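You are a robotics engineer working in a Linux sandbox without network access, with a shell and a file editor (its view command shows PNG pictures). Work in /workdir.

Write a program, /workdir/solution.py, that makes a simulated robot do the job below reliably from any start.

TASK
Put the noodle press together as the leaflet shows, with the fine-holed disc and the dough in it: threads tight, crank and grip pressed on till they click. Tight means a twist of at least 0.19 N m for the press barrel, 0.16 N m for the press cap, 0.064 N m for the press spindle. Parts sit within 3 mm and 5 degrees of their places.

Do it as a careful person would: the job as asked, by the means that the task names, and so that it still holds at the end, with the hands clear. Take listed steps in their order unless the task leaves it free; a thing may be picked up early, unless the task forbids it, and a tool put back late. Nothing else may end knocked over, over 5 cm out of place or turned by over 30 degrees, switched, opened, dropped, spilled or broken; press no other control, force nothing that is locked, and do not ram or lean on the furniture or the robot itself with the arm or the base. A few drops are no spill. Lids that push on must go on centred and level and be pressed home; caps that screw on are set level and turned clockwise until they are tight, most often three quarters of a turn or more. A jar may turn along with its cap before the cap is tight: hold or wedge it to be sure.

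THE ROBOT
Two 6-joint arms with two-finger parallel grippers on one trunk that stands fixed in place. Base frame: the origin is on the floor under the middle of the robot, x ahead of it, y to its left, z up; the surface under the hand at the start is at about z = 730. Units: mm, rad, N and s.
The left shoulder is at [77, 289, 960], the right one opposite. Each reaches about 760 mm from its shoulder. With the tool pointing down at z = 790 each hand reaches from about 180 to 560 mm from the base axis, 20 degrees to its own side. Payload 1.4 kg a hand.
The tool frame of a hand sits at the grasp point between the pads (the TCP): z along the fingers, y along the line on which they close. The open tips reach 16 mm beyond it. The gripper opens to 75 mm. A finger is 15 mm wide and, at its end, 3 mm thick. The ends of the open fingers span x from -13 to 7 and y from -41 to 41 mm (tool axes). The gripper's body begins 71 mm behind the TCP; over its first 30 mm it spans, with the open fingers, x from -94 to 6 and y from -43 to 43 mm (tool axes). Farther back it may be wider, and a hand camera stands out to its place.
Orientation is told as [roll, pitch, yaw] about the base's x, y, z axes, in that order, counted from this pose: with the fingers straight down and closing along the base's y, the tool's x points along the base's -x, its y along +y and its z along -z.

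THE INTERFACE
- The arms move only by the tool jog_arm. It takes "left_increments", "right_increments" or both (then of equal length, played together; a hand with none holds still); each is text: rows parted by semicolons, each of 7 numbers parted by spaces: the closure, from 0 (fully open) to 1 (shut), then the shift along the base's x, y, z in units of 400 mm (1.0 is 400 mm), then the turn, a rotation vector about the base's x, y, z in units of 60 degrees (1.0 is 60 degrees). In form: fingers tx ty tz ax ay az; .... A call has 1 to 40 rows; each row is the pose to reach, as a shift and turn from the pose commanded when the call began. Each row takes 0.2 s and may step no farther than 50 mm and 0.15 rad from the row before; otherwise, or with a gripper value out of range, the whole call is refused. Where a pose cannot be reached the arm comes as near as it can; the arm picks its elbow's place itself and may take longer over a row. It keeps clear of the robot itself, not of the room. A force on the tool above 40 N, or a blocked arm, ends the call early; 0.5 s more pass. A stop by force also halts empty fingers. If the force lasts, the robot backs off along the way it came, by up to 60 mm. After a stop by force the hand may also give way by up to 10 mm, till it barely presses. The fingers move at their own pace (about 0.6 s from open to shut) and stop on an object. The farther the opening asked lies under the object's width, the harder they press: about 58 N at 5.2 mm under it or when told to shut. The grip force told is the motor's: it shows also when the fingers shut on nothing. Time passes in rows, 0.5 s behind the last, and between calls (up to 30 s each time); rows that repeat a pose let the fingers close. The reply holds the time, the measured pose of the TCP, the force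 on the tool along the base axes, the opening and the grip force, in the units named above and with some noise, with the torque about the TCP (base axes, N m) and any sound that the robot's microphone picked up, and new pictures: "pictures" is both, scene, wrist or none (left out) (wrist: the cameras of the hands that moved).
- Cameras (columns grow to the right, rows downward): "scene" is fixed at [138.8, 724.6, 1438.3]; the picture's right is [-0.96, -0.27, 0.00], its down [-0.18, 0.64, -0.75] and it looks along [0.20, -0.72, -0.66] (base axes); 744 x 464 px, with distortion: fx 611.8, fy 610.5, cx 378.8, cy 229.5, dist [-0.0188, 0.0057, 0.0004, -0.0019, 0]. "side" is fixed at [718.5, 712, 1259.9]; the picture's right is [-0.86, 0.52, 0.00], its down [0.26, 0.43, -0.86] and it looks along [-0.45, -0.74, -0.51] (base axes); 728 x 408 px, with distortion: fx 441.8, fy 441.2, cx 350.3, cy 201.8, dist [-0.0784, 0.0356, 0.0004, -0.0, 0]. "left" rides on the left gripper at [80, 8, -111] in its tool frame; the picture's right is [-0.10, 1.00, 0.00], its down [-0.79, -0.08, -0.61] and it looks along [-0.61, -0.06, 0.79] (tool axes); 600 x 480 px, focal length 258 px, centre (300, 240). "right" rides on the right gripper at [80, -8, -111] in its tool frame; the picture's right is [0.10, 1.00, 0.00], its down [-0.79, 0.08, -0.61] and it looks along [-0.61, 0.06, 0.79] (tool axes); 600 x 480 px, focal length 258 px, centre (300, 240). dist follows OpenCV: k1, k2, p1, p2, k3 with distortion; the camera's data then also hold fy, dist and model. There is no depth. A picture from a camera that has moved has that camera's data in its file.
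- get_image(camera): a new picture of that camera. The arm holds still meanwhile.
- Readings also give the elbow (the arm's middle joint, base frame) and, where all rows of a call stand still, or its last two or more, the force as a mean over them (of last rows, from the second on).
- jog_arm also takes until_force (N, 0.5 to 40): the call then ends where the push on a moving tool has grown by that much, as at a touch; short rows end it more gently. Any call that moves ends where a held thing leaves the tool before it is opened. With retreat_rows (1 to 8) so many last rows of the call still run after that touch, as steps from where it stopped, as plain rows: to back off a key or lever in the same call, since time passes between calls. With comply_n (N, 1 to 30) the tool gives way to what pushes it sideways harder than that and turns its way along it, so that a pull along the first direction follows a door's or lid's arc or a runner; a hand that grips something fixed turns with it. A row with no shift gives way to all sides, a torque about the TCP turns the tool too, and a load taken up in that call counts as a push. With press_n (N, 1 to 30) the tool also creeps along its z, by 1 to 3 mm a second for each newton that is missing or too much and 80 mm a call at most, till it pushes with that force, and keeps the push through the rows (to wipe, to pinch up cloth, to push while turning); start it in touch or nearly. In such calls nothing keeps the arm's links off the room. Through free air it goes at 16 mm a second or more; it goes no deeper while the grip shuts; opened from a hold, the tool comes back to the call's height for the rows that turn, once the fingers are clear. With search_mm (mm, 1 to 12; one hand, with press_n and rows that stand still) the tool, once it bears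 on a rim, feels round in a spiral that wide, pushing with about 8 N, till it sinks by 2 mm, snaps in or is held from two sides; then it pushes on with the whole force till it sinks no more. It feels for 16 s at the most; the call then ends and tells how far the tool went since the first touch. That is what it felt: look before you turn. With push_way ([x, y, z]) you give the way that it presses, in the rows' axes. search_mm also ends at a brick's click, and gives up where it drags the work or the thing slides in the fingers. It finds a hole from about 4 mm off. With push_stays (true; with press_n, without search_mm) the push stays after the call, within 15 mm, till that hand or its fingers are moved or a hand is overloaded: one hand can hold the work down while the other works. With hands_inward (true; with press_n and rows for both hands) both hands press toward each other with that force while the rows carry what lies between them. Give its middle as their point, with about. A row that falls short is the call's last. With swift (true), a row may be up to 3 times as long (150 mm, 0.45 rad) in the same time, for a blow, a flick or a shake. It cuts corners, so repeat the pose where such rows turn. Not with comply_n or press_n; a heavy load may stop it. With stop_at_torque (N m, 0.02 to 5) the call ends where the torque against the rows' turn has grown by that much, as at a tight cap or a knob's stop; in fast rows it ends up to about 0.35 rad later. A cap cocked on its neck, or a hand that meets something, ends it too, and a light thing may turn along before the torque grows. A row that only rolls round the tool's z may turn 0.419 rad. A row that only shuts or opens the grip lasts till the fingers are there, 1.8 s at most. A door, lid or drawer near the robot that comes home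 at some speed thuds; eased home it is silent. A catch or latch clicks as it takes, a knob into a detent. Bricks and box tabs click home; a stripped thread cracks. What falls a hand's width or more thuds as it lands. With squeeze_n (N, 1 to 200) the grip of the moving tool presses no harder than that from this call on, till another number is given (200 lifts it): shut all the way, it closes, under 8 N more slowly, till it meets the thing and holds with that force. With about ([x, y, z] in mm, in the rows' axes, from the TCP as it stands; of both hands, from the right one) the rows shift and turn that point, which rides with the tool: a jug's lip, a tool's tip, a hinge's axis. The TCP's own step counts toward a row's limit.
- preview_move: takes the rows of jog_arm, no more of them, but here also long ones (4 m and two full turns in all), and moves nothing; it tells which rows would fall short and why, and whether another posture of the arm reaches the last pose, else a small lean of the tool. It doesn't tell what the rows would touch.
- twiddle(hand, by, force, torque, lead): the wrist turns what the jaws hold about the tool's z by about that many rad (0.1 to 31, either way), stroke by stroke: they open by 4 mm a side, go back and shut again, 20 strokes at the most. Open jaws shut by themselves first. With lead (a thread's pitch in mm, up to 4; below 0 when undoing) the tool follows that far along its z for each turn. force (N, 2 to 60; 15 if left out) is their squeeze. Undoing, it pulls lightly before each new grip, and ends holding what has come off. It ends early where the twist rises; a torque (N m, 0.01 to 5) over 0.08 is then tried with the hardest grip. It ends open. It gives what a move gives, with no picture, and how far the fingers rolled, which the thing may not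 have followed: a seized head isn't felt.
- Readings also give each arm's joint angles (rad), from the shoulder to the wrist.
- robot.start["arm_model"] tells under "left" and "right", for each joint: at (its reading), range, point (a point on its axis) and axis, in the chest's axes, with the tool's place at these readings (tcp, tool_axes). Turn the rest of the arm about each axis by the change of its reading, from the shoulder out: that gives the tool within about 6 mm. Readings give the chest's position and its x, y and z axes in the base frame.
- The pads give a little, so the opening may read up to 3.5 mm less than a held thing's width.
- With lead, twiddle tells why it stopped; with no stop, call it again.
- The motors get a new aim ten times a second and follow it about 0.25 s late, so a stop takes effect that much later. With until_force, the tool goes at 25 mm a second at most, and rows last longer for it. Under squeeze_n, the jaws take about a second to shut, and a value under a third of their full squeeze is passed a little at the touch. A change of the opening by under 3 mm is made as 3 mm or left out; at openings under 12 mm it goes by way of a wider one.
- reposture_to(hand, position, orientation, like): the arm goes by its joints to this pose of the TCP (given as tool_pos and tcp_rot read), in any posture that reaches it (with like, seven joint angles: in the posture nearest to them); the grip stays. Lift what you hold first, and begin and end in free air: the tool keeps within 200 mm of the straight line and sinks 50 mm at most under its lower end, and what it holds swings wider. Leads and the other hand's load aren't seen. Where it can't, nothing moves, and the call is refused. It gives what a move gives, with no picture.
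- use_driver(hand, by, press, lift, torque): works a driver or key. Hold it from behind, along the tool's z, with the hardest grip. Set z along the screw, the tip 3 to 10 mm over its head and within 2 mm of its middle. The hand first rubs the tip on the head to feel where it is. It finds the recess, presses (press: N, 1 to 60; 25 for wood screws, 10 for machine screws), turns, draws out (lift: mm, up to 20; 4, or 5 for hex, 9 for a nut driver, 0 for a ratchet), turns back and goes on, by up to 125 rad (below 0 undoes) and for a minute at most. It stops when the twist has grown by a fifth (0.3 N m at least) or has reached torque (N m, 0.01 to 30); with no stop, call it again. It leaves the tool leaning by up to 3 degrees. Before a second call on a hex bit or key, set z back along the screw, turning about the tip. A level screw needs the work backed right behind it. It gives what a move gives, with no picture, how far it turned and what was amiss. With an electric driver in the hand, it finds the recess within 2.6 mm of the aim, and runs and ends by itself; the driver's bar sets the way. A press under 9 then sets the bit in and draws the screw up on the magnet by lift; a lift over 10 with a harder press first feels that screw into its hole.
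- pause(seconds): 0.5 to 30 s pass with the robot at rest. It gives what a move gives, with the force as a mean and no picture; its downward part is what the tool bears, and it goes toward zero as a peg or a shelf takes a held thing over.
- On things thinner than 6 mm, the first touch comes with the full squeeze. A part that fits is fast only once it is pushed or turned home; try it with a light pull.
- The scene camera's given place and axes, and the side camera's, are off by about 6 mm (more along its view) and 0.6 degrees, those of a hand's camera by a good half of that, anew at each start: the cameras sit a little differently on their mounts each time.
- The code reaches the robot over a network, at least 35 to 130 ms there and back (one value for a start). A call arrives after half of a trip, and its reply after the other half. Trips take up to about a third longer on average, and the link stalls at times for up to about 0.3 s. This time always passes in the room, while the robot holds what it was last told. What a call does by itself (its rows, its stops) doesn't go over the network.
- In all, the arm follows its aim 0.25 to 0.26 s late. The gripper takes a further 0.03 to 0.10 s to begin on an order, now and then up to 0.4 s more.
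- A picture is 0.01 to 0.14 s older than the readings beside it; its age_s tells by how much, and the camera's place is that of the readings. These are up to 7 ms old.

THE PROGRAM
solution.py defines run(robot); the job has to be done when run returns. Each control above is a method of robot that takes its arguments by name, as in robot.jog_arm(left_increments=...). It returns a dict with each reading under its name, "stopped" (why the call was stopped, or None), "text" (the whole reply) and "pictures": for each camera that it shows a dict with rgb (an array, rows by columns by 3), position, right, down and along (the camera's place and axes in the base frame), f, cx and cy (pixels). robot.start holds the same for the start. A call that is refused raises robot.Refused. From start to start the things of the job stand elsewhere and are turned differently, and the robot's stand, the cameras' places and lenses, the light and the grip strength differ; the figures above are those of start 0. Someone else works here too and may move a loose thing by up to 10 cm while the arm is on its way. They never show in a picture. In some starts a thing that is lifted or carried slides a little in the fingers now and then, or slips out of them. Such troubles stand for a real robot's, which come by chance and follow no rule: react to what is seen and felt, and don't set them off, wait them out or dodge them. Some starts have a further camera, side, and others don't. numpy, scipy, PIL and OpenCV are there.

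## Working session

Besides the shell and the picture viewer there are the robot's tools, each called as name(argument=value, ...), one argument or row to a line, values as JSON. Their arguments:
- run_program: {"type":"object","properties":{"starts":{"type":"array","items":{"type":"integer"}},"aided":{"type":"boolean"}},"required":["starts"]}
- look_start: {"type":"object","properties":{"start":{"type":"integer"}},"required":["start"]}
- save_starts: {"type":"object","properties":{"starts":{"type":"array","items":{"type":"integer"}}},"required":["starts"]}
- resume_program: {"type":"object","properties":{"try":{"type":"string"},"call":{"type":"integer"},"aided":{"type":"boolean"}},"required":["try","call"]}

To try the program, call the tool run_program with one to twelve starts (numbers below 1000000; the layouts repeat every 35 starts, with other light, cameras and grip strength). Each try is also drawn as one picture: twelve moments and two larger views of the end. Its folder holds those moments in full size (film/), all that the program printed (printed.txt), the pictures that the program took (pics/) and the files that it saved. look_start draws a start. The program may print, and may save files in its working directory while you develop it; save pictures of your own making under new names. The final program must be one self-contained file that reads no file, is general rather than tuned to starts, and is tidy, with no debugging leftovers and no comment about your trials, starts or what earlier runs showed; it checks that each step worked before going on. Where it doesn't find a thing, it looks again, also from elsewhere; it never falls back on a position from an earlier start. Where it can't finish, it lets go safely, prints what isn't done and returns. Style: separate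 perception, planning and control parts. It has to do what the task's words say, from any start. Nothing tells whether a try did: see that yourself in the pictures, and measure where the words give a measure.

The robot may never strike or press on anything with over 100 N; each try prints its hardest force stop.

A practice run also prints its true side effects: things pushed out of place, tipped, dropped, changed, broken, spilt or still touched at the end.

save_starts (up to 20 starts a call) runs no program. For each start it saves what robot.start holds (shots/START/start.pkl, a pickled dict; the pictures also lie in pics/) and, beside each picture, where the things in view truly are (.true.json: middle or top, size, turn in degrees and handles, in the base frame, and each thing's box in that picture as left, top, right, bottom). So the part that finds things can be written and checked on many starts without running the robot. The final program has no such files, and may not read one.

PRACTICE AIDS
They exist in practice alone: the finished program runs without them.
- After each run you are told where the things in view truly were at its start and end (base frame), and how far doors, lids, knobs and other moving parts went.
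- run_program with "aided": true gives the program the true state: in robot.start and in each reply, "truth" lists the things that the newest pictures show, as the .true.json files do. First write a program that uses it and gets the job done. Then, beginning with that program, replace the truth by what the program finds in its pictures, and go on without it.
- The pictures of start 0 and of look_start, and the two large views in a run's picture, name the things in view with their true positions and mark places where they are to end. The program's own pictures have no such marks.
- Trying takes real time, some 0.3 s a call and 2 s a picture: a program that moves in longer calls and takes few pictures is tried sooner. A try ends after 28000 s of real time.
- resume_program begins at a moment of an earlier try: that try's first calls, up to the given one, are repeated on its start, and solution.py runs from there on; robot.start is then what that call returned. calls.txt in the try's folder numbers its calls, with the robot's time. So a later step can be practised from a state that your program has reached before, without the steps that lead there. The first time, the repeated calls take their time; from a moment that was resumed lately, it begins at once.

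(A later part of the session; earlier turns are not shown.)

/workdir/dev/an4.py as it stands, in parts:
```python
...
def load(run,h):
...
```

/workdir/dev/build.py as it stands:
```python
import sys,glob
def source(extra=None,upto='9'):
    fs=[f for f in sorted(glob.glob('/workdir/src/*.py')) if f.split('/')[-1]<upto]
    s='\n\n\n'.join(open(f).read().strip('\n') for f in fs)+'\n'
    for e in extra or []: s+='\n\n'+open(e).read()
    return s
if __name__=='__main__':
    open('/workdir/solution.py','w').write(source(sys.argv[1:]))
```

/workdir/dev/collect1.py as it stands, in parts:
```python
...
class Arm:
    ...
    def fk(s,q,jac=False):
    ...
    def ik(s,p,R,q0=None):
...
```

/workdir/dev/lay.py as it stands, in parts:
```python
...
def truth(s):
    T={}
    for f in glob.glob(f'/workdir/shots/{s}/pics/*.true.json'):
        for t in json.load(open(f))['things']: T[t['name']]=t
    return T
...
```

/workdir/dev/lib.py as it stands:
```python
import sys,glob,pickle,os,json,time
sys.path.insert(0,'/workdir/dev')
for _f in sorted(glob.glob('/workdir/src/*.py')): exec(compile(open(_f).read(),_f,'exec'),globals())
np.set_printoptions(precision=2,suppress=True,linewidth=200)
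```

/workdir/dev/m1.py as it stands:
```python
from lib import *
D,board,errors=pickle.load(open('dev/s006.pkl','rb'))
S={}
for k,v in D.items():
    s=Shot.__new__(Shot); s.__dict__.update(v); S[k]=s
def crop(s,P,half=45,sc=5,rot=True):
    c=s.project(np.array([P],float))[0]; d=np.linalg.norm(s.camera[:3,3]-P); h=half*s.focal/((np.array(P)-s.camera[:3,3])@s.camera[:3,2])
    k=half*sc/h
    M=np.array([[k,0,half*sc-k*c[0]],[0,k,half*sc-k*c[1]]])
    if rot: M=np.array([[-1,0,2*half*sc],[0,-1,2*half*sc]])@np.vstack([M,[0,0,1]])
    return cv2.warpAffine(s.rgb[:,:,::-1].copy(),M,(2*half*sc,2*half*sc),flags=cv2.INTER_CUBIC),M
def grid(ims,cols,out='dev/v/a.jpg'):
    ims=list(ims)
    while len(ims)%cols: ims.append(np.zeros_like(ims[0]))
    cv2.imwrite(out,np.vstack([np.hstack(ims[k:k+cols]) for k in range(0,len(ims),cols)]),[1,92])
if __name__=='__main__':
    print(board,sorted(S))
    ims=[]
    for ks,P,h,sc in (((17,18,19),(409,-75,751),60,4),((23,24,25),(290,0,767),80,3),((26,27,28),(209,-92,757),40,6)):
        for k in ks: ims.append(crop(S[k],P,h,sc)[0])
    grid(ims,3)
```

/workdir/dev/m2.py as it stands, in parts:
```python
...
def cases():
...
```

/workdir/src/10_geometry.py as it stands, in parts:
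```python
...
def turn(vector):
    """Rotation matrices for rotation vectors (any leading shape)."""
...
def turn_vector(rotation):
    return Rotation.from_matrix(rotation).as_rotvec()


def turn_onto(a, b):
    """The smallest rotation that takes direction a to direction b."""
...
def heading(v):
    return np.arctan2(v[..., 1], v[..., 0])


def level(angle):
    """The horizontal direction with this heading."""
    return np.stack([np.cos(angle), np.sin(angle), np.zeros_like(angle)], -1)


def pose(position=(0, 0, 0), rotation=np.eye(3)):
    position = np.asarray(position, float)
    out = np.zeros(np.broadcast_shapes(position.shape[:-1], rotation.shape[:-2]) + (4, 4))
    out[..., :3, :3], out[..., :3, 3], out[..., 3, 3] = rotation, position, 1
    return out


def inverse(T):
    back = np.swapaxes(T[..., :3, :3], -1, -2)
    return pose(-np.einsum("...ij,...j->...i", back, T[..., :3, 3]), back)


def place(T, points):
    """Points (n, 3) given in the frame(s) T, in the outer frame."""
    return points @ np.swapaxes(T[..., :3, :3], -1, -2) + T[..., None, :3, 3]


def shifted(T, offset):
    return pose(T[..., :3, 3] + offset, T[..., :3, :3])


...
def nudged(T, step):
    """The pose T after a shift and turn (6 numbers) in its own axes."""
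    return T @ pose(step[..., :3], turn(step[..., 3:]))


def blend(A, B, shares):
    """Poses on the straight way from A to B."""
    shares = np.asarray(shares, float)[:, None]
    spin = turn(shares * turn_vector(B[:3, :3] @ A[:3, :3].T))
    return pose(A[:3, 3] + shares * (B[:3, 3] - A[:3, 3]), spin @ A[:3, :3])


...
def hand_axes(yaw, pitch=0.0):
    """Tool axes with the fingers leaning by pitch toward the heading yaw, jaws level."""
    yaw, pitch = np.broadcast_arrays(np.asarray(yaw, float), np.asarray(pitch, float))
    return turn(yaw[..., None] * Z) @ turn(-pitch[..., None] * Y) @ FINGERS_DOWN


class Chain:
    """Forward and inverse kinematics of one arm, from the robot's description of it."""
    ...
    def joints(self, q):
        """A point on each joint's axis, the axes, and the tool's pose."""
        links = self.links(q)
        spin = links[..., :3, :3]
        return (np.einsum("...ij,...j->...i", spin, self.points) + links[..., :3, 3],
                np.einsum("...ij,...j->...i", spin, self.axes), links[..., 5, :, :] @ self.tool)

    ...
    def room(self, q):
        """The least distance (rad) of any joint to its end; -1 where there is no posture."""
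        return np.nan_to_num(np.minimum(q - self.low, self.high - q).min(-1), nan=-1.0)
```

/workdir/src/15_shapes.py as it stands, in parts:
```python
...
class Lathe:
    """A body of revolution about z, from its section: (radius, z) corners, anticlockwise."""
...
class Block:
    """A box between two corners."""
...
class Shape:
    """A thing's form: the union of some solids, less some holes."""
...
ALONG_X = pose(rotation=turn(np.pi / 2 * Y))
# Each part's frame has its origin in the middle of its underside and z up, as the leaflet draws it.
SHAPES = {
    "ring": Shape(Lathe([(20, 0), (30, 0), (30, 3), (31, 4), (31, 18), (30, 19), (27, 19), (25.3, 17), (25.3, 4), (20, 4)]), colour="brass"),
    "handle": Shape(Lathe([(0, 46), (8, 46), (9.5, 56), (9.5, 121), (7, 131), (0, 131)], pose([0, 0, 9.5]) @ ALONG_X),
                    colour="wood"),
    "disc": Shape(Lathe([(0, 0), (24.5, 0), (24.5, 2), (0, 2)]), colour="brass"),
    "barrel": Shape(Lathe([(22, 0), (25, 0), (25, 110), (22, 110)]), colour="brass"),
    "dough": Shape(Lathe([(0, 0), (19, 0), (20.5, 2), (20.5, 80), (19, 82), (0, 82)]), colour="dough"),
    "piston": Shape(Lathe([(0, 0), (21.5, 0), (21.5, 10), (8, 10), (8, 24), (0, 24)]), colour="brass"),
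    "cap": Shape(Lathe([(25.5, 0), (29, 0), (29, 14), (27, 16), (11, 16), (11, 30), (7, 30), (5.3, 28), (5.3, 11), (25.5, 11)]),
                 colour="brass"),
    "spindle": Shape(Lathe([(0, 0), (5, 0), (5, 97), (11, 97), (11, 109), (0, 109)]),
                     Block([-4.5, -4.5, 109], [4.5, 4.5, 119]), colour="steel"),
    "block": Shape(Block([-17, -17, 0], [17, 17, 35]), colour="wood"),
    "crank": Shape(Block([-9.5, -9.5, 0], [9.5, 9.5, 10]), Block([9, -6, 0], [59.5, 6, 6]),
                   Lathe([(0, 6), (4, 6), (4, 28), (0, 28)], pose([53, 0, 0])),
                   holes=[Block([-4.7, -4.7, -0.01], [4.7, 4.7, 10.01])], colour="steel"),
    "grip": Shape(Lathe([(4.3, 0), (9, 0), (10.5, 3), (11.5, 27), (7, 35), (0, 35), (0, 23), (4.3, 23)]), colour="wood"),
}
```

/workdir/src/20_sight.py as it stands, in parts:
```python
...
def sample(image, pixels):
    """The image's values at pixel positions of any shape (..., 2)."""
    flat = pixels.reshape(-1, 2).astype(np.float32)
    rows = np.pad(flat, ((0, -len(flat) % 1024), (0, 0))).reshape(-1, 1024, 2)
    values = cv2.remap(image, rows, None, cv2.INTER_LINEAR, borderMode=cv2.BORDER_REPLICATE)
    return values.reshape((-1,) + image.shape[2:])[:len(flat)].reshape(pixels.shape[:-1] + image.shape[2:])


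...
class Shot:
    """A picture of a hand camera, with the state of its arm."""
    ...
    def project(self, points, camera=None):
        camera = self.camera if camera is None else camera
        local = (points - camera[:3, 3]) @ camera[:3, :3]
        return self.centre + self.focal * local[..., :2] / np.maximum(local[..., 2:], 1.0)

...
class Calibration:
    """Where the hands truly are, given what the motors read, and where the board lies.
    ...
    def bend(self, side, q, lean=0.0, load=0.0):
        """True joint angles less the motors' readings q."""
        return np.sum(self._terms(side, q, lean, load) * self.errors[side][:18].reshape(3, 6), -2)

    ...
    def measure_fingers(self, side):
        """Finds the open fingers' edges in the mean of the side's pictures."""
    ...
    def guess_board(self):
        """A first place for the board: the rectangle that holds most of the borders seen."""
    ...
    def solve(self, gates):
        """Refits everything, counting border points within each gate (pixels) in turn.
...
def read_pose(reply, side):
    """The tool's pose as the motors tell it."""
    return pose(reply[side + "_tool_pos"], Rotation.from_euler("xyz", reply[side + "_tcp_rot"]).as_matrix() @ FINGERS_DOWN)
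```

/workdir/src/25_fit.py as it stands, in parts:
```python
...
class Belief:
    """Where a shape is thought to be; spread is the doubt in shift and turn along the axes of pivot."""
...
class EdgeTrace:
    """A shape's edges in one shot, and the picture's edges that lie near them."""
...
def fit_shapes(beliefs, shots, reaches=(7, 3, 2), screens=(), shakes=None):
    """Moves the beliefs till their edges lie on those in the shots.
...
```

View /workdir/dev/v/a.jpg

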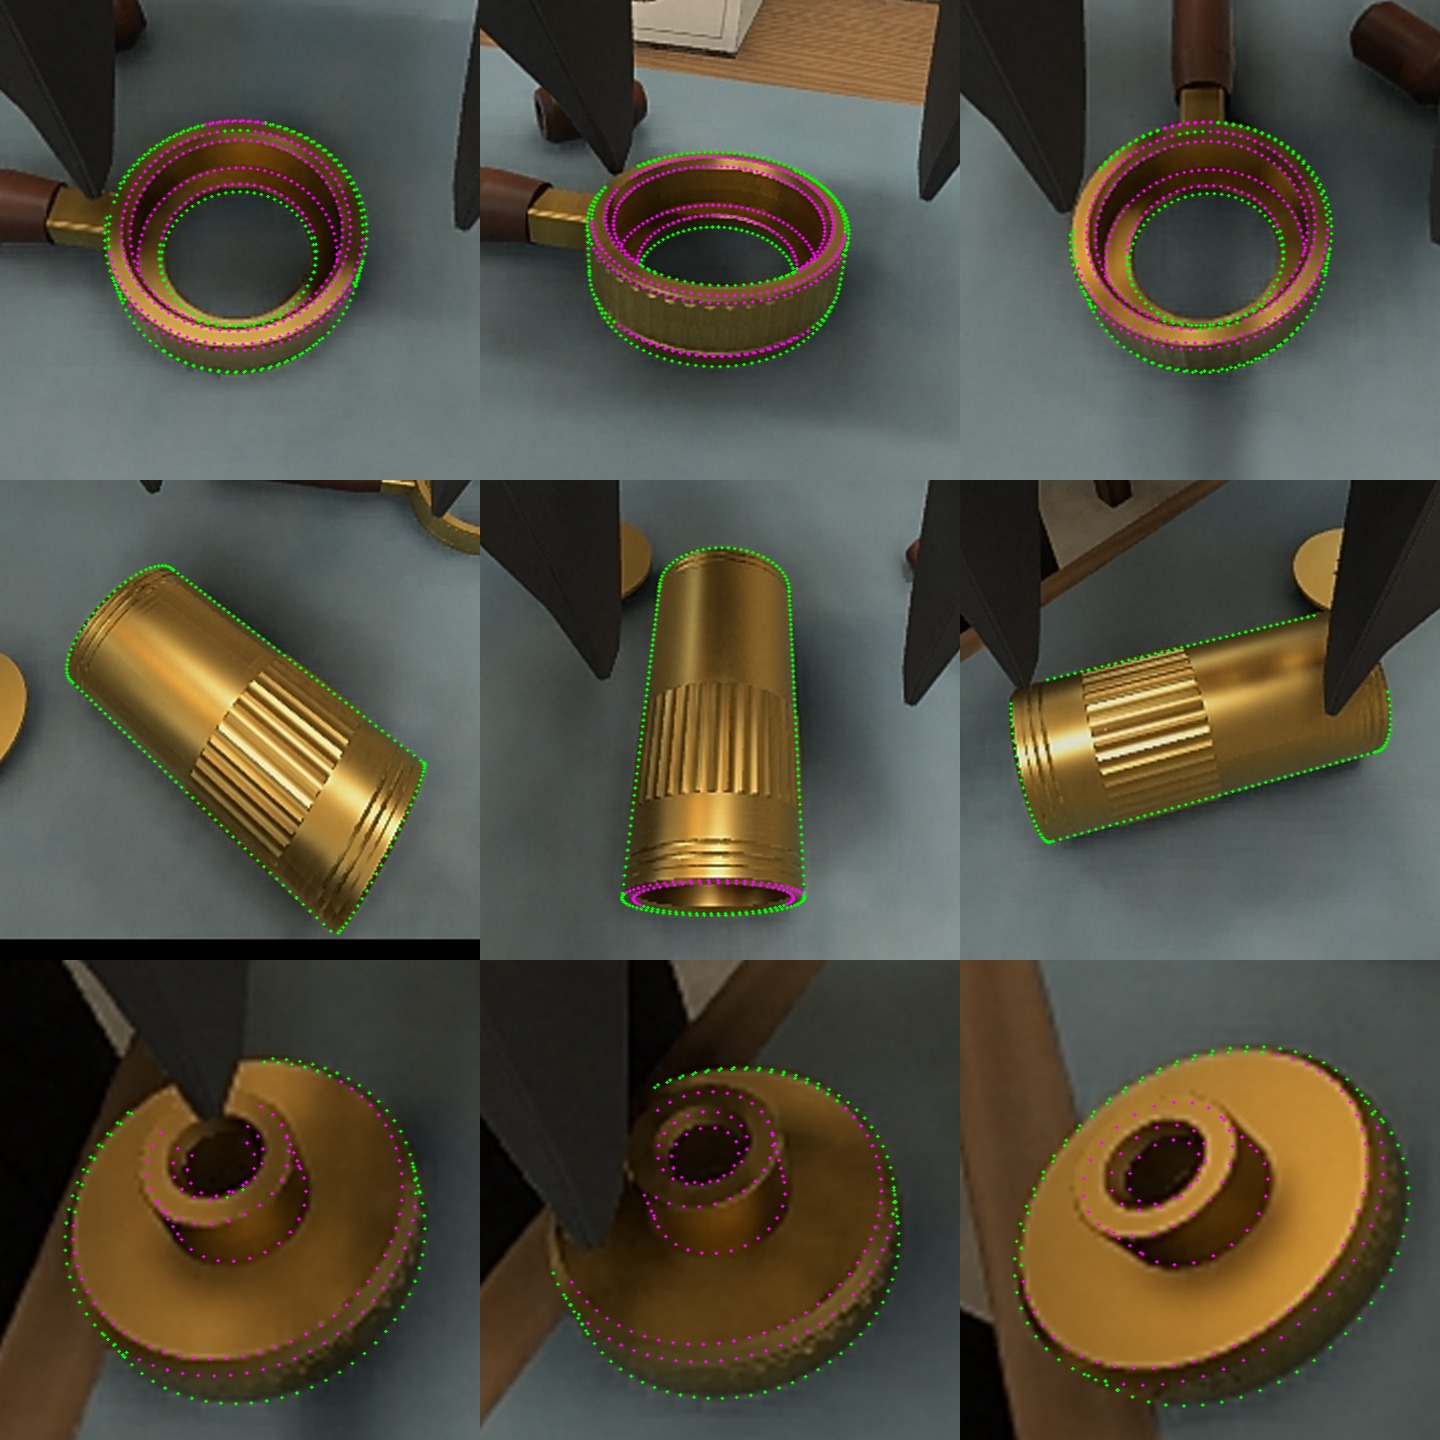

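```bash
cd /workdir && cat > dev/m3.py <<'EOF'
from m2 import *
M={
'ring':(dict(a=20,b=30,c=3,d=31,e=17,f=29.5,g=27,h=17,i=25.3,j=4),lambda a,b,c,d,e,f,g,h,i,j:Shape(Lathe([(a,0),(b,0),(d,c),(d,e),(f,19),(g,19),(i,h),(i,j),(a,j)]))),
'cap':(dict(a=29,b=14,c=27,d=16,e=11,f=7,g=5.3,h=28,k=30),lambda a,b,c,d,e,f,g,h,k:Shape(Lathe([(25.5,0),(a,0),(a,b),(c,d),(e,d),(e,k),(f,k),(g,h),(g,11),(25.5,11)]))),
'barrel':(dict(a=22,b=24.8,c=57,d=88,e=25.2,L=110),lambda a,b,c,d,e,L:Shape(Lathe([(a,0),(b,0),(b,c),(e,c+.01),(e,d),(b,d+.01),(b,L),(a,L)]))),
'piston':(dict(a=21.5,b=10,c=8,d=24),lambda a,b,c,d:Shape(Lathe([(0,0),(a,0),(a,b),(c,b),(c,d),(0,d)]))),
'dough':(dict(a=19,b=20.5,c=2,L=82),lambda a,b,c,L:Shape(Lathe([(0,0),(a,0),(b,c),(b,L-c),(a,L),(0,L)]))),
'disc':(dict(a=24.5,b=2),lambda a,b:Shape(Lathe([(0,0),(a,0),(a,b),(0,b)]))),
'grip':(dict(a=4.3,b=9,c=10.3,d=3,e=10.3,f=21,g=11.5,h=28,i=7,L=35),lambda a,b,c,d,e,f,g,h,i,L:Shape(Lathe([(a,0),(b,0),(c,d),(e,f),(g,h),(i,L),(0,L),(0,23),(a,23)]))),
'spindle':(dict(a=5,b=97,c=11,d=109,e=4.5,f=119,g=15,h=35),lambda a,b,c,d,e,f,g,h:Shape(Lathe([(0,0),(a,0),(a,b),(c,b),(c,d),(0,d)]),Block([-e,-e,d],[e,e,f]),Block([-g,-g,0],[g,g,h]))),
'crank':(dict(a=9.5,b=10,c=6,d=6,e=59.5,f=4,g=28,h=53,i=4.7,j=0),lambda a,b,c,d,e,f,g,h,i,j:Shape(Block([-a,-a,0],[a,a,b]),Block([a-.5,-c,j],[e,c,d]),Lathe([(0,d),(f,d),(f,g),(0,g)],pose([h,0,0])),holes=[Block([-i,-i,-.01],[i,i,b+.01])])),
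}
def score(shape,T,sp,shots):
    b=Belief(shape,T,sp); cams=fit_shapes([b],shots,(2,),shakes=1.0); tot=n=0
    for s,c in zip(shots,cams):
        t=EdgeTrace(b,s,c,[],2); w=np.where(t.outline,1,.6)
        tot+=w@(t.strength*np.exp(-.5*(t.offsets/.6)**2)).max(1); n+=w.sum()
    return tot/n-2e-3*np.sum((b.step/(np.array(sp)+1e-6))**2)
for n in sys.argv[1:]:
    p,f=M[n]; ks,T,sp,h,sc=cases()[n]; shots=[S[k] for k in ks]
    b=Belief(f(**p),T,sp); fit_shapes([b],shots,(12,6,3,2),shakes=1.0); T=b.pose
    best=score(f(**p),T,sp,shots); print(n,best)
    for st in (1,.5,.5,.25,.25):
        for k in p:
            for sg in(1,-1):
                q=dict(p); q[k]+=sg*st; s=score(f(**q),T,sp,shots)
                if s>best+1e-3: best,p=s,q; break
    print(n,round(best,3),{k:round(v,2) for k,v in p.items()},flush=True)
EOF
(python3 dev/m3.py ring cap barrel piston & python3 dev/m3.py dough disc grip spindle crank; wait)
```

```text
dough 0.530663356405951
dough 0.566 {'a': 18.25, 'b': 20.5, 'c': 2.5, 'L': 81.25}
disc 0.7244530720477015
disc 0.739 {'a': 24.5, 'b': 2.5}
ring 0.3970307872271092
grip 0.4347726490492327
grip 0.502 {'a': 4.55, 'b': 8, 'c': 10.3, 'd': 3, 'e': 10.3, 'f': 21.75, 'g': 11.0, 'h': 29.5, 'i': 6.75, 'L': 35.5}
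spindle 0.36809065463811064
spindle 0.54 {'a': 5, 'b': 97, 'c': 10.5, 'd': 109, 'e': 4.5, 'f': 119, 'g': 16, 'h': 35.5}
crank 0.3770812928855099
crank 0.419 {'a': 9.5, 'b': 10.75, 'c': 5.75, 'd': 6, 'e': 59.5, 'f': 4, 'g': 26.0, 'h': 53, 'i': 4.95, 'j': -0.25}/workdir/src/15_shapes.py:21: RuntimeWarning: invalid value encountered in divide
  share = np.clip((cells - p) @ (q - p) / ((q - p) @ (q - p)), 0, 1)
Traceback (most recent call last):
  File "/workdir/dev/m3.py", line 26, in <module>
    q=dict(p); q[k]+=sg*st; s=score(f(**q),T,sp,shots)
                              ~~~~~^^^^^^^^^^^^^^^^^^^
  File "/workdir/dev/m3.py", line 14, in score
    b=Belief(shape,T,sp); cams=fit_shapes([b],shots,(2,),shakes=1.0); tot=n=0
                               ~~~~~~~~~~^^^^^^^^^^^^^^^^^^^^^^^^^^^
  File "/workdir/src/25_fit.py", line 100, in fit_shapes
    trace = EdgeTrace(belief, shot, camera, others, reach)
  File "/workdir/src/25_fit.py", line 40, in __init__
    keep = shot.sees(pixels) & ((points - camera[:3, 3]) @ camera[:3, 2] > 20)
           ~~~~~~~~~^^^^^^^^
  File "/workdir/src/20_sight.py", line 63, in sees
    return sample(self.free, pixels) > 0
           ~~~~~~^^^^^^^^^^^^^^^^^^^
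  File "/workdir/src/20_sight.py", line 26, in sample
    values = cv2.remap(image, rows, None, cv2.INTER_LINEAR, borderMode=cv2.BORDER_REPLICATE)
cv2.error: OpenCV(4.12.0) /io/opencv/modules/imgproc/src/imgwarp.cpp:1703: error: (-215:Assertion failed) !_map1.empty() in function 'remap'
```

```bash
cd /workdir && sed -i 's/-len(flat) % 1024), (0, 0)))/1024 - len(flat) % 1024), (0, 0)))/' src/20_sight.py && sed -i "s/(f,19),(g,19)/(f+.01,19),(g,19)/; s/(b,0),(d,c)/(b,0),(d+.001,c)/; s/(d,e),(f/(d+.002,e),(f/; s/(i,h),(i,j)/(i+.003,h),(i,j)/" dev/m3.py && (python3 dev/m3.py ring barrel & python3 dev/m3.py cap piston; wait)
```

```text
cap 0.44706717095150633
cap 0.608 {'a': 28.5, 'b': 11.75, 'c': 27, 'd': 15.75, 'e': 11.75, 'f': 7.25, 'g': 5.8, 'h': 27.75, 'k': 31.0}
piston 0.5472251869574838
piston 0.6 {'a': 21.25, 'b': 10.75, 'c': 8, 'd': 23}
ring 0.39839322134070354
ring 0.641 {'a': 19, 'b': 29.25, 'c': 1.25, 'd': 30.5, 'e': 19.0, 'f': 30.5, 'g': 26.75, 'h': 16.5, 'i': 25.3, 'j': 5.5}
barrel 0.44979712522712156
barrel 0.584 {'a': 23.75, 'b': 25.05, 'c': 55.25, 'd': 87.75, 'e': 25.7, 'L': 109.5}
```

```bash
cd /workdir && python3 - <<'EOF'
s=open('src/15_shapes.py').read()
i=s.index('SHAPES = {')
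s=s[:i]+'''SHAPES = {
    "ring": Shape(Lathe([(19, 0), (29.3, 0), (30.5, 1.3), (30.5, 19), (26.8, 19), (25.3, 16.5), (25.3, 5.5), (19, 5.5)]),
                  Block([29, -5.5, 5], [46, 5.5, 14]),
                  Lathe([(0, 46), (7.5, 46), (9.5, 60), (9.5, 121), (7, 131), (0, 131)], pose([0, 0, 9.5]) @ ALONG_X)),
    "disc": Shape(Lathe([(0, 0), (24.5, 0), (24.5, 2.3), (0, 2.3)])),
    "barrel": Shape(Lathe([(22, 0), (25, 0), (25, 110), (23.7, 110), (22, 107)])),
    "dough": Shape(Lathe([(0, 0), (18.3, 0), (20.5, 2.5), (20.5, 79.5), (18.3, 82), (0, 82)])),
    "piston": Shape(Lathe([(0, 0), (20, 0), (21.3, 1.5), (21.3, 11.5), (8, 11.5), (8, 24), (0, 24)])),
    "cap": Shape(Lathe([(25.5, 0), (28.6, 0), (28.6, 12), (27, 15), (11.8, 15), (11.8, 30), (7.2, 30), (5.6, 27), (5.6, 11), (25.5, 11)])),
    "spindle": Shape(Lathe([(0, 0), (5, 0), (5, 97), (10.6, 97), (10.6, 109), (0, 109)]),
                     Block([-4.5, -4.5, 109], [4.5, 4.5, 119])),
    "block": Shape(Block([-16, -16, 0], [16, 16, 35])),
    "crank": Shape(Block([-9.5, -9.5, 0], [9.5, 9.5, 10.5]), Block([9, -5.8, 0], [59.5, 5.8, 6]),
                   Lathe([(0, 6), (4, 6), (4, 25), (2.7, 28), (0, 28)], pose([53, 0, 0])),
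                   holes=[Block([-4.9, -4.9, -0.01], [4.9, 4.9, 10.51])]),
    "grip": Shape(Lathe([(4.5, 0), (8, 0), (10.3, 3), (10.3, 21.5), (11.2, 29), (6.8, 35), (0, 35), (0, 23), (4.5, 23)])),
}
'''
open('src/15_shapes.py','w').write(s)
EOF
cat > dev/m4.py <<'EOF'
from m2 import *
L=pickle.load(open('runs/006_start0/log.pkl','rb')); cal=Calibration(L[0]); cal.errors=errors
ims=[]
for k in (4,5,7,9):
    s=S[k]; ch=cal.chains['right']; q=np.array(L[k]['right_joint angles'])[ch.MOVING]; q=q+cal.bend('right',q)
    T=ch.fk(q); im=cv2.resize(cv2.convertScaleAbs(s.rgb[:,:,::-1],alpha=2.0),None,fx=1.25,fy=1.25)
    P,A,_=ch.joints(q)
    for p in list(P[2:])+list(place(T,np.array([[0,0,0],[-44,0,-74],[-44,0,-120],[-44,0,-166],[88,-8,-124]],float))):
        cv2.circle(im,tuple((s.project(p[None])[0]*1.25).astype(int)),3,(0,0,255),-1)
    ims.append(cv2.rotate(im,cv2.ROTATE_180))
grid(ims,2)
for h in SIDES:
    ch=cal.chains[h]; print(h,ch.points,ch.axes,ch.tool,ch.wrist,ch.low,ch.high,ch.zero,sep='\n') if h=='right' else 0
EOF
python3 dev/m4.py
```

```text
right
[[  60.  -299.9  919. ]
 [  77.4 -290.1  959.9]
 [ 127.5 -262.1 1217.6]
 [ 347.3 -139.2 1202.9]
 [ 382.8 -119.4 1129.6]
 [ 348.6 -138.1 1093.7]]
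[[ 0.    0.    1.  ]
 [-0.49  0.87  0.  ]
 [-0.49  0.87  0.  ]
 [-0.49  0.87  0.  ]
 [-0.87 -0.49 -0.02]
 [ 0.01  0.02 -1.  ]]
[[  -1.      0.      0.01  305.9 ]
 [   0.      1.      0.02 -136.1 ]
 [  -0.01    0.02   -1.    962.3 ]
 [   0.      0.      0.      1.  ]]
[ 348.26 -138.65 1128.97]
[-2.58 -1.54  0.03 -1.54  0.03 -2.06]
[3.02 2.06 3.05 1.54 3.11 2.06]
[0.51 0.22 1.65 1.26 1.56 0.51]
```

View /workdir/dev/v/a.jpg

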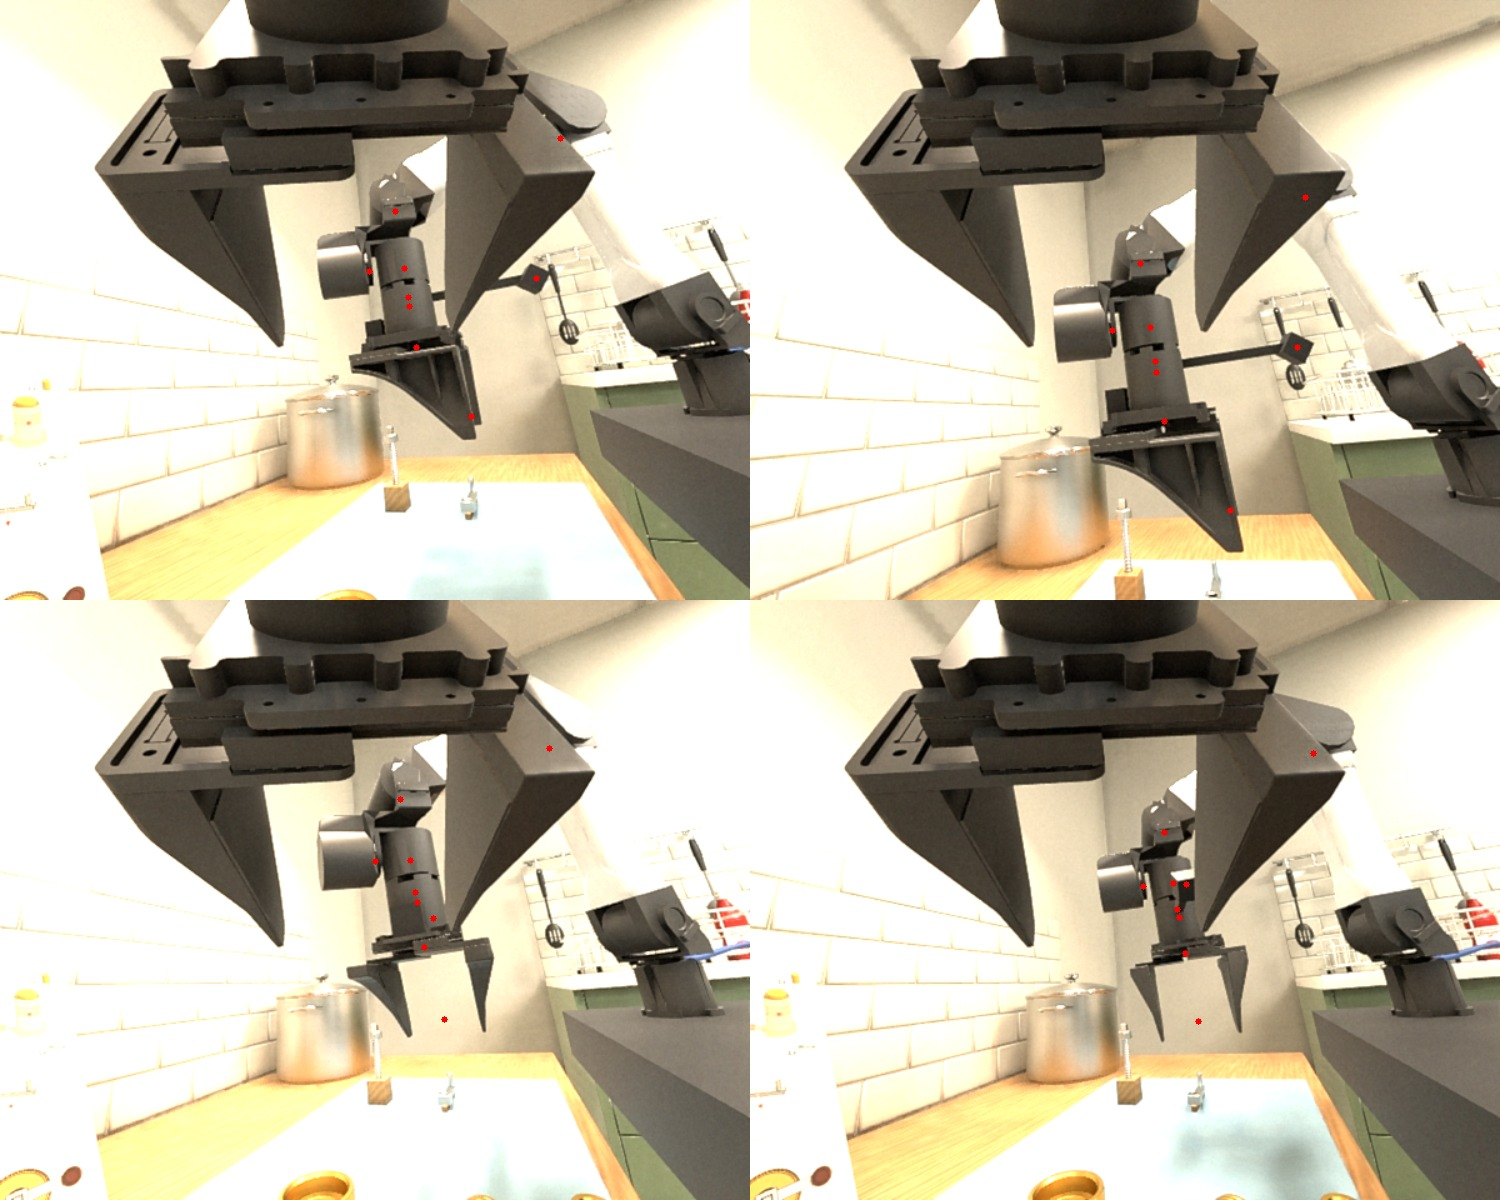

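```bash
cd /workdir && cat > src/50_hand.py <<'EOF'
# =============================================================================
# Control: moving one hand
# =============================================================================

class Hand:
    """An arm with its gripper and camera, moved in terms of where the tool truly is.

    Friction makes each joint rest a dead band behind its command; lead is how far the command is ahead
    of the joint, and play the way that the joint moved last.
    """

    DEAD_BAND = np.array([5, 14, 10, 12, 7, 8]) * 1e-3
    ROW_SHIFT, ROW_TURN, MOST_ROWS = 45.0, 0.14, 40

    def __init__(self, robot, side, calibration):
        self.robot, self.side, self.calibration = robot, side, calibration
        self.chain = calibration.chains[side]
        self.lead, self.play = np.zeros(6), np.zeros(6)
        self.closure = self.load = 0.0
        self.read(robot.start)

    def read(self, reply):
        self.reply = reply
        self.q = np.array(reply[self.side + "_joint angles"])[Chain.MOVING]
        finer = self.chain.ik(read_pose(reply, self.side))
        if np.all(np.abs(finer - self.q) < 0.01):
            self.q = (self.q + finer) / 2
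        self.opening = reply[self.side + "_grip_width"]
        self.force = np.array(reply[self.side + "_ft_force"])
        self.torque = np.array(reply[self.side + "_wrist_torque"])

    @property
    def joints(self):
        return self.q + self.calibration.bend(self.side, self.q, self.play, self.load)

    @property
    def pose(self):
        return self.chain.fk(self.joints)

    def shot(self, reply=None):
        """The picture in a reply, or a new one."""
        reply = reply or self.robot.get_image(camera=self.side)
        shot = Shot(self.side, reply["pictures"][self.side], self.q, self.play, self.load, self.opening)
        self.calibration.add(shot)
        return shot

    def jog(self, commands, closure=None, **options):
        """Sends commanded poses (as the motors read them), one a row."""
        self.closure = self.closure if closure is None else closure
        start = self.chain.fk(self.q + self.lead)
        rows = np.c_[np.full(len(commands), self.closure), (commands[:, :3, 3] - start[:3, 3]) / 400,
                     turn_vector(commands[:, :3, :3] @ start[:3, :3].T) / np.radians(60)]
        text = ";".join(" ".join("%.6f" % value for value in row) for row in rows)
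        reply = self.robot.jog_arm(**{self.side + "_increments": text, "pictures": "none", **options})
        self.read(reply)
        return reply

    def stay(self, rows, closure=None, **options):
        """Rows that stand still, for the fingers or for pressing."""
        return self.jog(np.tile(self.chain.fk(self.q + self.lead), (rows, 1, 1)), closure, **options)

    def follow(self, path, closure=None, rest=1, dead_band=1.0, idle=3e-4, **options):
        """Goes through true joint angles, one a row. Returns the last reply; early, if it was stopped."""
        path = list(path)
        while True:
            true, q, lead, play = self.joints, self.q, self.lead, self.play
            commands = [self.chain.fk(q + lead)]
            while path and len(commands) < self.MOST_ROWS - 6 - rest:
                target = path.pop(0)
                moving = np.abs(target - true) > idle
                play = np.where(moving, np.sign(target - true), play)
                true = np.where(moving, target, true)
                q = np.where(moving, true - self.calibration.bend(self.side, true, play, self.load), q)
                lead = np.where(moving & (lead * play < dead_band * self.DEAD_BAND), play * dead_band * self.DEAD_BAND, lead)
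                command = self.chain.fk(q + lead)
                count = int(max(np.divide(gap(commands[-1], command), (self.ROW_SHIFT, self.ROW_TURN)))) + 1
                commands += list(blend(commands[-1], command, np.arange(1, count + 1) / count))
            extra = {} if not path else {"pictures": "none"}
            reply = self.jog(np.array(commands[1:] + commands[-1:] * (0 if path else rest)), closure, **{**options, **extra})
            self.play = play
            self.lead = np.clip(lead + q - self.q, -self.DEAD_BAND, self.DEAD_BAND)
            if reply["stopped"] or "out of reach" in reply["text"]:
                self.lead = np.zeros(6)
                return reply
            if not path:
                return reply

    def line(self, target, speed=30.0, start=None):
        """Joint angles on the straight way to a pose, speed mm apart at most."""
        start = self.pose if start is None else start
        distance, angle = gap(start, target)
        count = int(max(distance, 300 * angle) / speed) + 1
        return self.chain.ik(blend(start, target, np.arange(1, count + 1) / count))

    def move(self, target, speed=30.0, **options):
        return self.follow(self.line(target, speed), **options)

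    def settle(self, target, point=np.zeros(3), within=0.6, tries=5):
        """Corrects the hand till a point of the tool's frame is where the target pose has it."""
        goal = self.chain.ik(target)
        for _ in range(tries):
            miss = np.linalg.norm(place(self.pose, point[None]) - place(target, point[None]))
            if miss < within and gap(self.pose, target)[1] < 0.008:
                break
            self.follow([goal], rest=0, dead_band=0.8, idle=7e-4)
        return float(np.linalg.norm(place(self.pose, point[None]) - place(target, point[None])))

    def set_jaws(self, opening, squeeze=200.0, rows=2):
        return self.stay(rows, 1 - opening / FULL_OPENING, squeeze_n=squeeze)
EOF
cat > dev/debug.py <<'EOF'
import pickle,time,os,base64,zlib
np.set_printoptions(precision=2,suppress=True,linewidth=200)
class Rec:
    """logs calls; texts go to texts.txt"""
    def __init__(s,robot):
        s.r=robot; s.start=robot.start; s.Refused=robot.Refused; s.n=0; s.log=[]; s.truth={}; s.f=open('texts.txt','w'); s.keep('start',{},s.start); s.pic=0
    def keep(s,name,kw,r):
        d={k:v for k,v in r.items() if k!='pictures'}; d['call']=name; d['kw']=kw; s.log.append(d)
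        for t in r.get('truth') or []: s.truth[t['name']]=t
        s.f.write('--- %d %s %s\n%s\n'%(s.n,name,{k:(v if 'incr' not in k else '%d rows, last %s'%(v.count(';')+1,v.split(';')[-1])) for k,v in kw.items()},r.get('text'))); s.f.flush()
    def __getattr__(s,name):
        def call(**kw):
            s.n+=1
            r=getattr(s.r,name)(**kw); s.keep(name,kw,r); return r
        return call
    def save(s): pickle.dump(s.log,open('log.pkl','wb'))
def crop(s,P,half=45,size=400,rot=True):
    c=s.project(np.array([P],float))[0]; h=half*s.focal/max(30,(np.array(P)-s.camera[:3,3])@s.camera[:3,2]); k=size/2/h
    M=np.array([[k,0,size/2-k*c[0]],[0,k,size/2-k*c[1]]])
    if rot: M=np.array([[-1,0,size],[0,-1,size]])@np.vstack([M,[0,0,1]])
    return cv2.warpAffine(s.rgb[:,:,::-1].copy(),M,(size,size),flags=cv2.INTER_CUBIC),M
def overlay(s,bs,cam=None,screens=(),size=400,half=None):
    cam=s.camera if cam is None else cam
    C=np.vstack([place(b.pose,b.shape.corners) for b in bs]); P=(C.min(0)+C.max(0))/2
    im,M=crop(s,P,half or np.linalg.norm(C-P,axis=1).max()*1.1+8,size)
    for b in bs:
        t=EdgeTrace(b,s,cam,list(screens)+[(o.shape,o.pose) for o in bs if o is not b],2)
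        for p,o in zip(t.pixels@M[:,:2].T+M[:,2],t.outline):
            cv2.circle(im,(int(p[0]*16),int(p[1]*16)),14,(0,255,0) if o else (255,0,255),-1,cv2.LINE_AA,4)
    return im
def pack(s):
    d=dict(s.__dict__); d['_tones']=None; d['rgb']=cv2.imencode('.png',s.rgb)[1]; d['free']=cv2.imencode('.png',s.free)[1]; return d
def unpack(d):
    s=Shot.__new__(Shot); s.__dict__.update(d); s.rgb=cv2.imdecode(d['rgb'],1); s.free=cv2.imdecode(d['free'],0); return s
EOF
cat > dev/exp.py <<'EOF'
NAMES={'ring':'press ring','disc':'fine-holed disc','barrel':'press barrel','dough':'dough roll','piston':'press piston','cap':'press cap','spindle':'press spindle','crank':'press crank','grip':'wooden crank grip'}
SURVEY=[(300,130,960,10,0),(260,260,990,-50,10),(250,420,960,60,5),(380,380,940,10,20),(430,180,930,-20,15),(380,20,930,35,10),(260,30,940,-75,0),(300,200,960,-95,-10),(250,330,970,0,0)]
UP=[8,8,1.5,.008,.008,.1]; LY=[1.5,8,8,.2,.02,0]
def lying(c,yaw,h):
    a=level(np.array(yaw)); R=np.array([Z,np.cross(a,Z),a]).T
    return pose(np.array(c)-a*h/2,R)
class Ex:
    def __init__(s,robot,state=None):
        s.r=Rec(robot); s.P={}; s.G={}; s.nv=0; s.fits=[]
        if state:
            st=pickle.loads(zlib.decompress(base64.b64decode(state))); s.cal=Calibration(st['start']); s.cal.errors=st['errors']; s.cal.board=st['board']; s.P=st['P']; s.G=st['G']; s.start=st['start']
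        else:
            s.cal=Calibration(robot.start); s.start={k:v for k,v in robot.start.items() if k not in('pictures','text','truth')}; s.start['pictures']={h:{k:v for k,v in robot.start['pictures'][h].items() if k!='rgb'} for h in SIDES}
        s.H={h:Hand(s.r,h,s.cal) for h in SIDES}; s.L,s.R=s.H['left'],s.H['right']
        if state:
            for h in SIDES: s.H[h].lead,s.H[h].play,s.H[h].closure,s.H[h].load=st['H'][h]
    def mark(s,name):
        st=dict(start=s.start,errors=s.cal.errors,board=s.cal.board,P=s.P,G=s.G,H={h:(H.lead,H.play,H.closure,H.load) for h,H in s.H.items()})
        open('state_%s.txt'%name,'w').write(base64.b64encode(zlib.compress(pickle.dumps(st))).decode()); print('MARK',name,'call',s.r.n)
    def done(s): s.r.save(); pickle.dump(s.fits,open('fits.pkl','wb'))
    def jmove(s,H,T,**k):
        a,b=H.joints,H.chain.ik(T); assert H.chain.room(b)>0,('unreachable',T,b)
        n=int(max(np.abs(b-a).max()/0.09,gap(H.pose,T)[0]/30))+1
        return s.chk(H.follow(a+(b-a)*(np.arange(1,n+1)/n)[:,None],**k))
    def chk(s,r):
        if r['stopped'] or 'out of reach' in r['text']: print('  STOP',s.r.n,r['stopped'],[l for l in r['text'].split('\n') if 'reach' in l])
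        return r
    def move(s,H,T,speed=30,**k):
        assert H.chain.room(H.chain.ik(T))>0,('unreachable',T,H.chain.ik(T))
        return s.chk(H.move(T,speed,**k))
    def survey(s):
        s.jmove(s.L,pose([250,330,970],hand_axes(0,0)))
        for h in('right','left'):
            H=s.H[h]; sg=-MIRROR[h][1]
            for x,y,z,yaw,pit in SURVEY:
                p=np.array([x,sg*y,z]); H.shot(s.jmove(H,pose(p,hand_axes(heading(p-H.chain.base)+sg*np.radians(yaw),np.radians(pit))),rest=2,pictures='wrist'))
            s.cal.measure_fingers(h)
        s.cal.guess_board(); print(s.cal.solve((60,40,25,15,8,5,3,2,2)),s.cal.board)
        pickle.dump([pack(x) for x in s.cal.shots],open('survey.pkl','wb'))
        T=s.r.truth; c=T['blue parts board']['centre']; B=pose([*s.cal.board[:2],0],turn(s.cal.board[2]*Z))@pose([-c[0],-c[1],0])
        for n,full in NAMES.items():
            t=T[full]; c=np.array(t['centre']); yaw=np.radians(t['yaw']); z=t['foot_top_z'][0]
            if n in('barrel','grip'): P=lying(c,yaw+np.pi,t['size'][2])
            elif n=='ring': P=pose([c[0],c[1]-50,z],turn(np.pi/2*Z))
            else: P=pose([c[0],c[1]+25*(n=='crank'),z],turn(yaw*Z))
            s.P[n]=B@P
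    def fit(s,bs,shots,label,reaches=(10,5,2),screens=(),shakes=None):
        cams=fit_shapes(bs,shots,reaches,screens,shakes); s.nv+=1
        cv2.imwrite('v%02d_%s.jpg'%(s.nv,label),np.hstack([overlay(x,bs,c,screens) for x,c in zip(shots,cams)]))
        s.fits.append((label,[pack(x) for x in shots],cams,[b.pose for b in bs]))
        for b in bs: print('  fit',s.nv,label,'step',b.step[:3],np.degrees(b.step[3:]),'match %.2f seen %.2f'%(b.match,b.seen),'doubt',b.doubt[:3])
        return cams
    def see(s,H,n,spread=UP,screens=()):
        b=Belief(SHAPES[n],s.P[n],spread); s.fit([b],[H.shot()],n,screens=screens); s.P[n]=b.pose
    def tr(s,*ns):
        for n in ns: t=s.r.truth.get(NAMES[n]); print('  truth',n,t['centre'],t['yaw'],t['tilt'],t['foot_top_z'])
    def st(s,H,tag=''): print('  st',s.r.n,tag,H.side,'pos',H.pose[:3,3],'F',H.force,'T',H.torque,'w',H.opening,'gf',H.reply[H.side+'_gripper_force'])
    def pick(s,H,n,grasp,width,squeeze,spread=UP,back=45,screens=()):
        pre=lambda d: nudged(grasp(s.P[n]),np.array([0,0,-d,0,0,0.]))
        s.jmove(H,shifted(pre(back),[0,0,70]),closure=0.); s.move(H,pre(back)); s.see(H,n,spread,screens)
        s.move(H,pre(20),closure=1-min(75,width+22)/75); s.move(H,pre(0),6); print('  miss',np.linalg.norm(H.pose[:3,3]-pre(0)[:3,3]),H.settle(pre(0)))
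        H.set_jaws(0,squeeze,rows=6); s.st(H,'gripped '+n); s.G[n]=inverse(H.pose)@s.P[n]
    def held(s,H,n):
        return Belief(SHAPES[n],H.pose@s.G[n],[2,2,2,.02,.05,.02],H.pose)
    def inhand(s,H,n):
        b=s.held(H,n); s.fit([b],[H.shot()],n+'_held'); s.G[n]=inverse(H.pose)@b.pose
    def carry(s,H,n,T,speed=20,**k): return s.move(H,T@inverse(s.G[n]),speed,**k)
    def align(s,H,n,target,seat,above,both=False,tshape=None,rounds=2):
        "seat: pose of part in target frame"
        for k in range(rounds):
            shots=[H.shot()]+([s.H['left' if H is s.R else 'right'].shot()] if both else [])
            a=s.held(H,n); b=Belief(tshape or SHAPES[target],s.P[target],UP); s.fit([a,b],shots,n+'_align',shakes=[0,2][:len(shots)])
            s.G[n]=inverse(H.pose)@a.pose; s.P[target]=b.pose
            rel=inverse(b.pose@seat)@a.pose; print('  rel',rel[:3,3],'tilt',np.degrees(rel[:2,2]))
            T=s.goal(H,n,target,seat,above); s.move(H,T,6); print('  miss',H.settle(T,s.G[n][:3,3]))
    def goal(s,H,n,target,seat,above):
        now=H.pose@s.G[n]; g=s.P[target]@seat
        R=g[:3,:3] if n=='crank' else turn_onto(now[:3,2],g[:3,2])@now[:3,:3]
        return pose(g[:3,3]+above*Z,R)@inverse(s.G[n])
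    def up(s,H,d=60,**k): s.move(H,shifted(H.pose,[0,0,d]),15,**k)
    def back(s,H,d=50,**k): s.move(H,nudged(H.pose,np.array([0,0,-d,0,0,0.])),15,**k)
    def park(s,H): s.jmove(H,pose([250,-330*MIRROR[H.side][1],970],hand_axes(0,0)))
def at(P,p): return place(P,np.array([p],float))[0]
rad=np.radians
def handle_grasp(P,pitch=35): return pose(at(P,[100,0,15]),hand_axes(heading(-P[:3,0]),rad(pitch)))
def run(robot):
    e=Ex(robot,STATE)
    try: script(e)
    finally: e.done()
EOF
cat > dev/x1.py <<'EOF'
STATE=None
def script(e):
    L,R=e.L,e.R
    e.survey(); e.mark('surveyed')
    e.pick(L,'ring',handle_grasp,19,200); e.up(L,25); e.inhand(L,'ring')
    T=pose([350,-180,742],turn(rad(90)*Z)); e.carry(L,'ring',shifted(T,[0,0,25])); e.carry(L,'ring',shifted(T,[0,0,5]),6); L.settle(shifted(T,[0,0,5])@inverse(e.G['ring'])); e.st(L)
    e.carry(L,'ring',shifted(T,[0,0,-2]),3); e.st(L,'down'); L.set_jaws(45); e.st(L,'open'); e.P['ring']=T; e.back(L); e.see(L,'ring'); e.up(L,80); e.tr('ring'); e.mark('ring')
    e.pick(L,'disc',lambda P: pose(at(P,[0,0,1])-9*hand_axes(rad(-45),rad(20))[:,2],hand_axes(rad(-45),rad(20))),49,15); e.up(L,80); e.inhand(L,'disc')
    T=pose(e.P['ring'][:3,3]+[0,0,35],turn(rad(-15)*Z)@e.P['disc'][:3,:3]); e.carry(L,'disc',shifted(T,[0,0,60])); e.carry(L,'disc',T,10)
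    seat=pose([0,0,19]); e.align(L,'disc','ring',seat,10); e.mark('discover')
    T=e.goal(L,'disc','ring',seat,4); e.move(L,T,3); print(L.settle(T)); e.st(L); L.shot()
    r=L.set_jaws(62); print(r['text']); e.back(L,40); L.shot(); e.tr('disc','ring'); e.up(L,80); e.mark('disc')
EOF
python3 dev/build.py dev/debug.py dev/exp.py dev/x1.py && python3 - <<'EOF'
import sys; sys.path.insert(0,'dev')
from lib import *
exec(open('dev/debug.py').read()); exec(open('dev/exp.py').read())
st=pickle.load(open('shots/0/start.pkl','rb'))
for h in SIDES:
    ch=Chain(st,h); sg=-MIRROR[h][1]
    for x,y,z,yaw,pit in SURVEY:
        p=np.array([x,sg*y,z]); q=ch.ik(pose(p,hand_axes(heading(p-ch.base)+sg*np.radians(yaw),np.radians(pit)))); print(h,q,round(float(ch.room(q)),2))
EOF
```

```text
left [0.59 0.25 1.62 1.27 1.57 0.15] 0.27
left [ 0.25 -0.26  1.99  1.29  1.44 -0.81] 0.25
left [-0.67 -0.13  2.02  1.21  1.64  0.94] 0.33
left [-0.24  0.08  1.9   0.82  1.63  0.17] 0.72
left [ 0.31  0.39  1.54  0.96  1.48 -0.34] 0.57
left [0.7  0.62 1.19 1.19 1.67 0.58] 0.35
left [ 1.05  0.31  1.63  1.21  1.57 -1.19] 0.33
left [ 0.67 -0.01  1.96  1.23  1.74 -1.38] 0.31
left [-0.16 -0.14  1.99  1.29  1.57 -0.  ] 0.25
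right [0.59 0.25 1.62 1.27 1.57 0.15] 0.27
right [ 0.25 -0.26  1.99  1.29  1.44 -0.81] 0.25
right [-0.67 -0.13  2.01  1.21  1.64  0.94] 0.33
right [-0.24  0.08  1.9   0.82  1.63  0.17] 0.72
right [ 0.31  0.39  1.54  0.96  1.48 -0.34] 0.57
right [0.7  0.62 1.19 1.19 1.67 0.58] 0.35
right [ 1.05  0.31  1.63  1.21  1.57 -1.19] 0.33
right [ 0.67 -0.01  1.96  1.23  1.74 -1.38] 0.31
right [-0.16 -0.14  1.99  1.29  1.57  0.  ] 0.25
```

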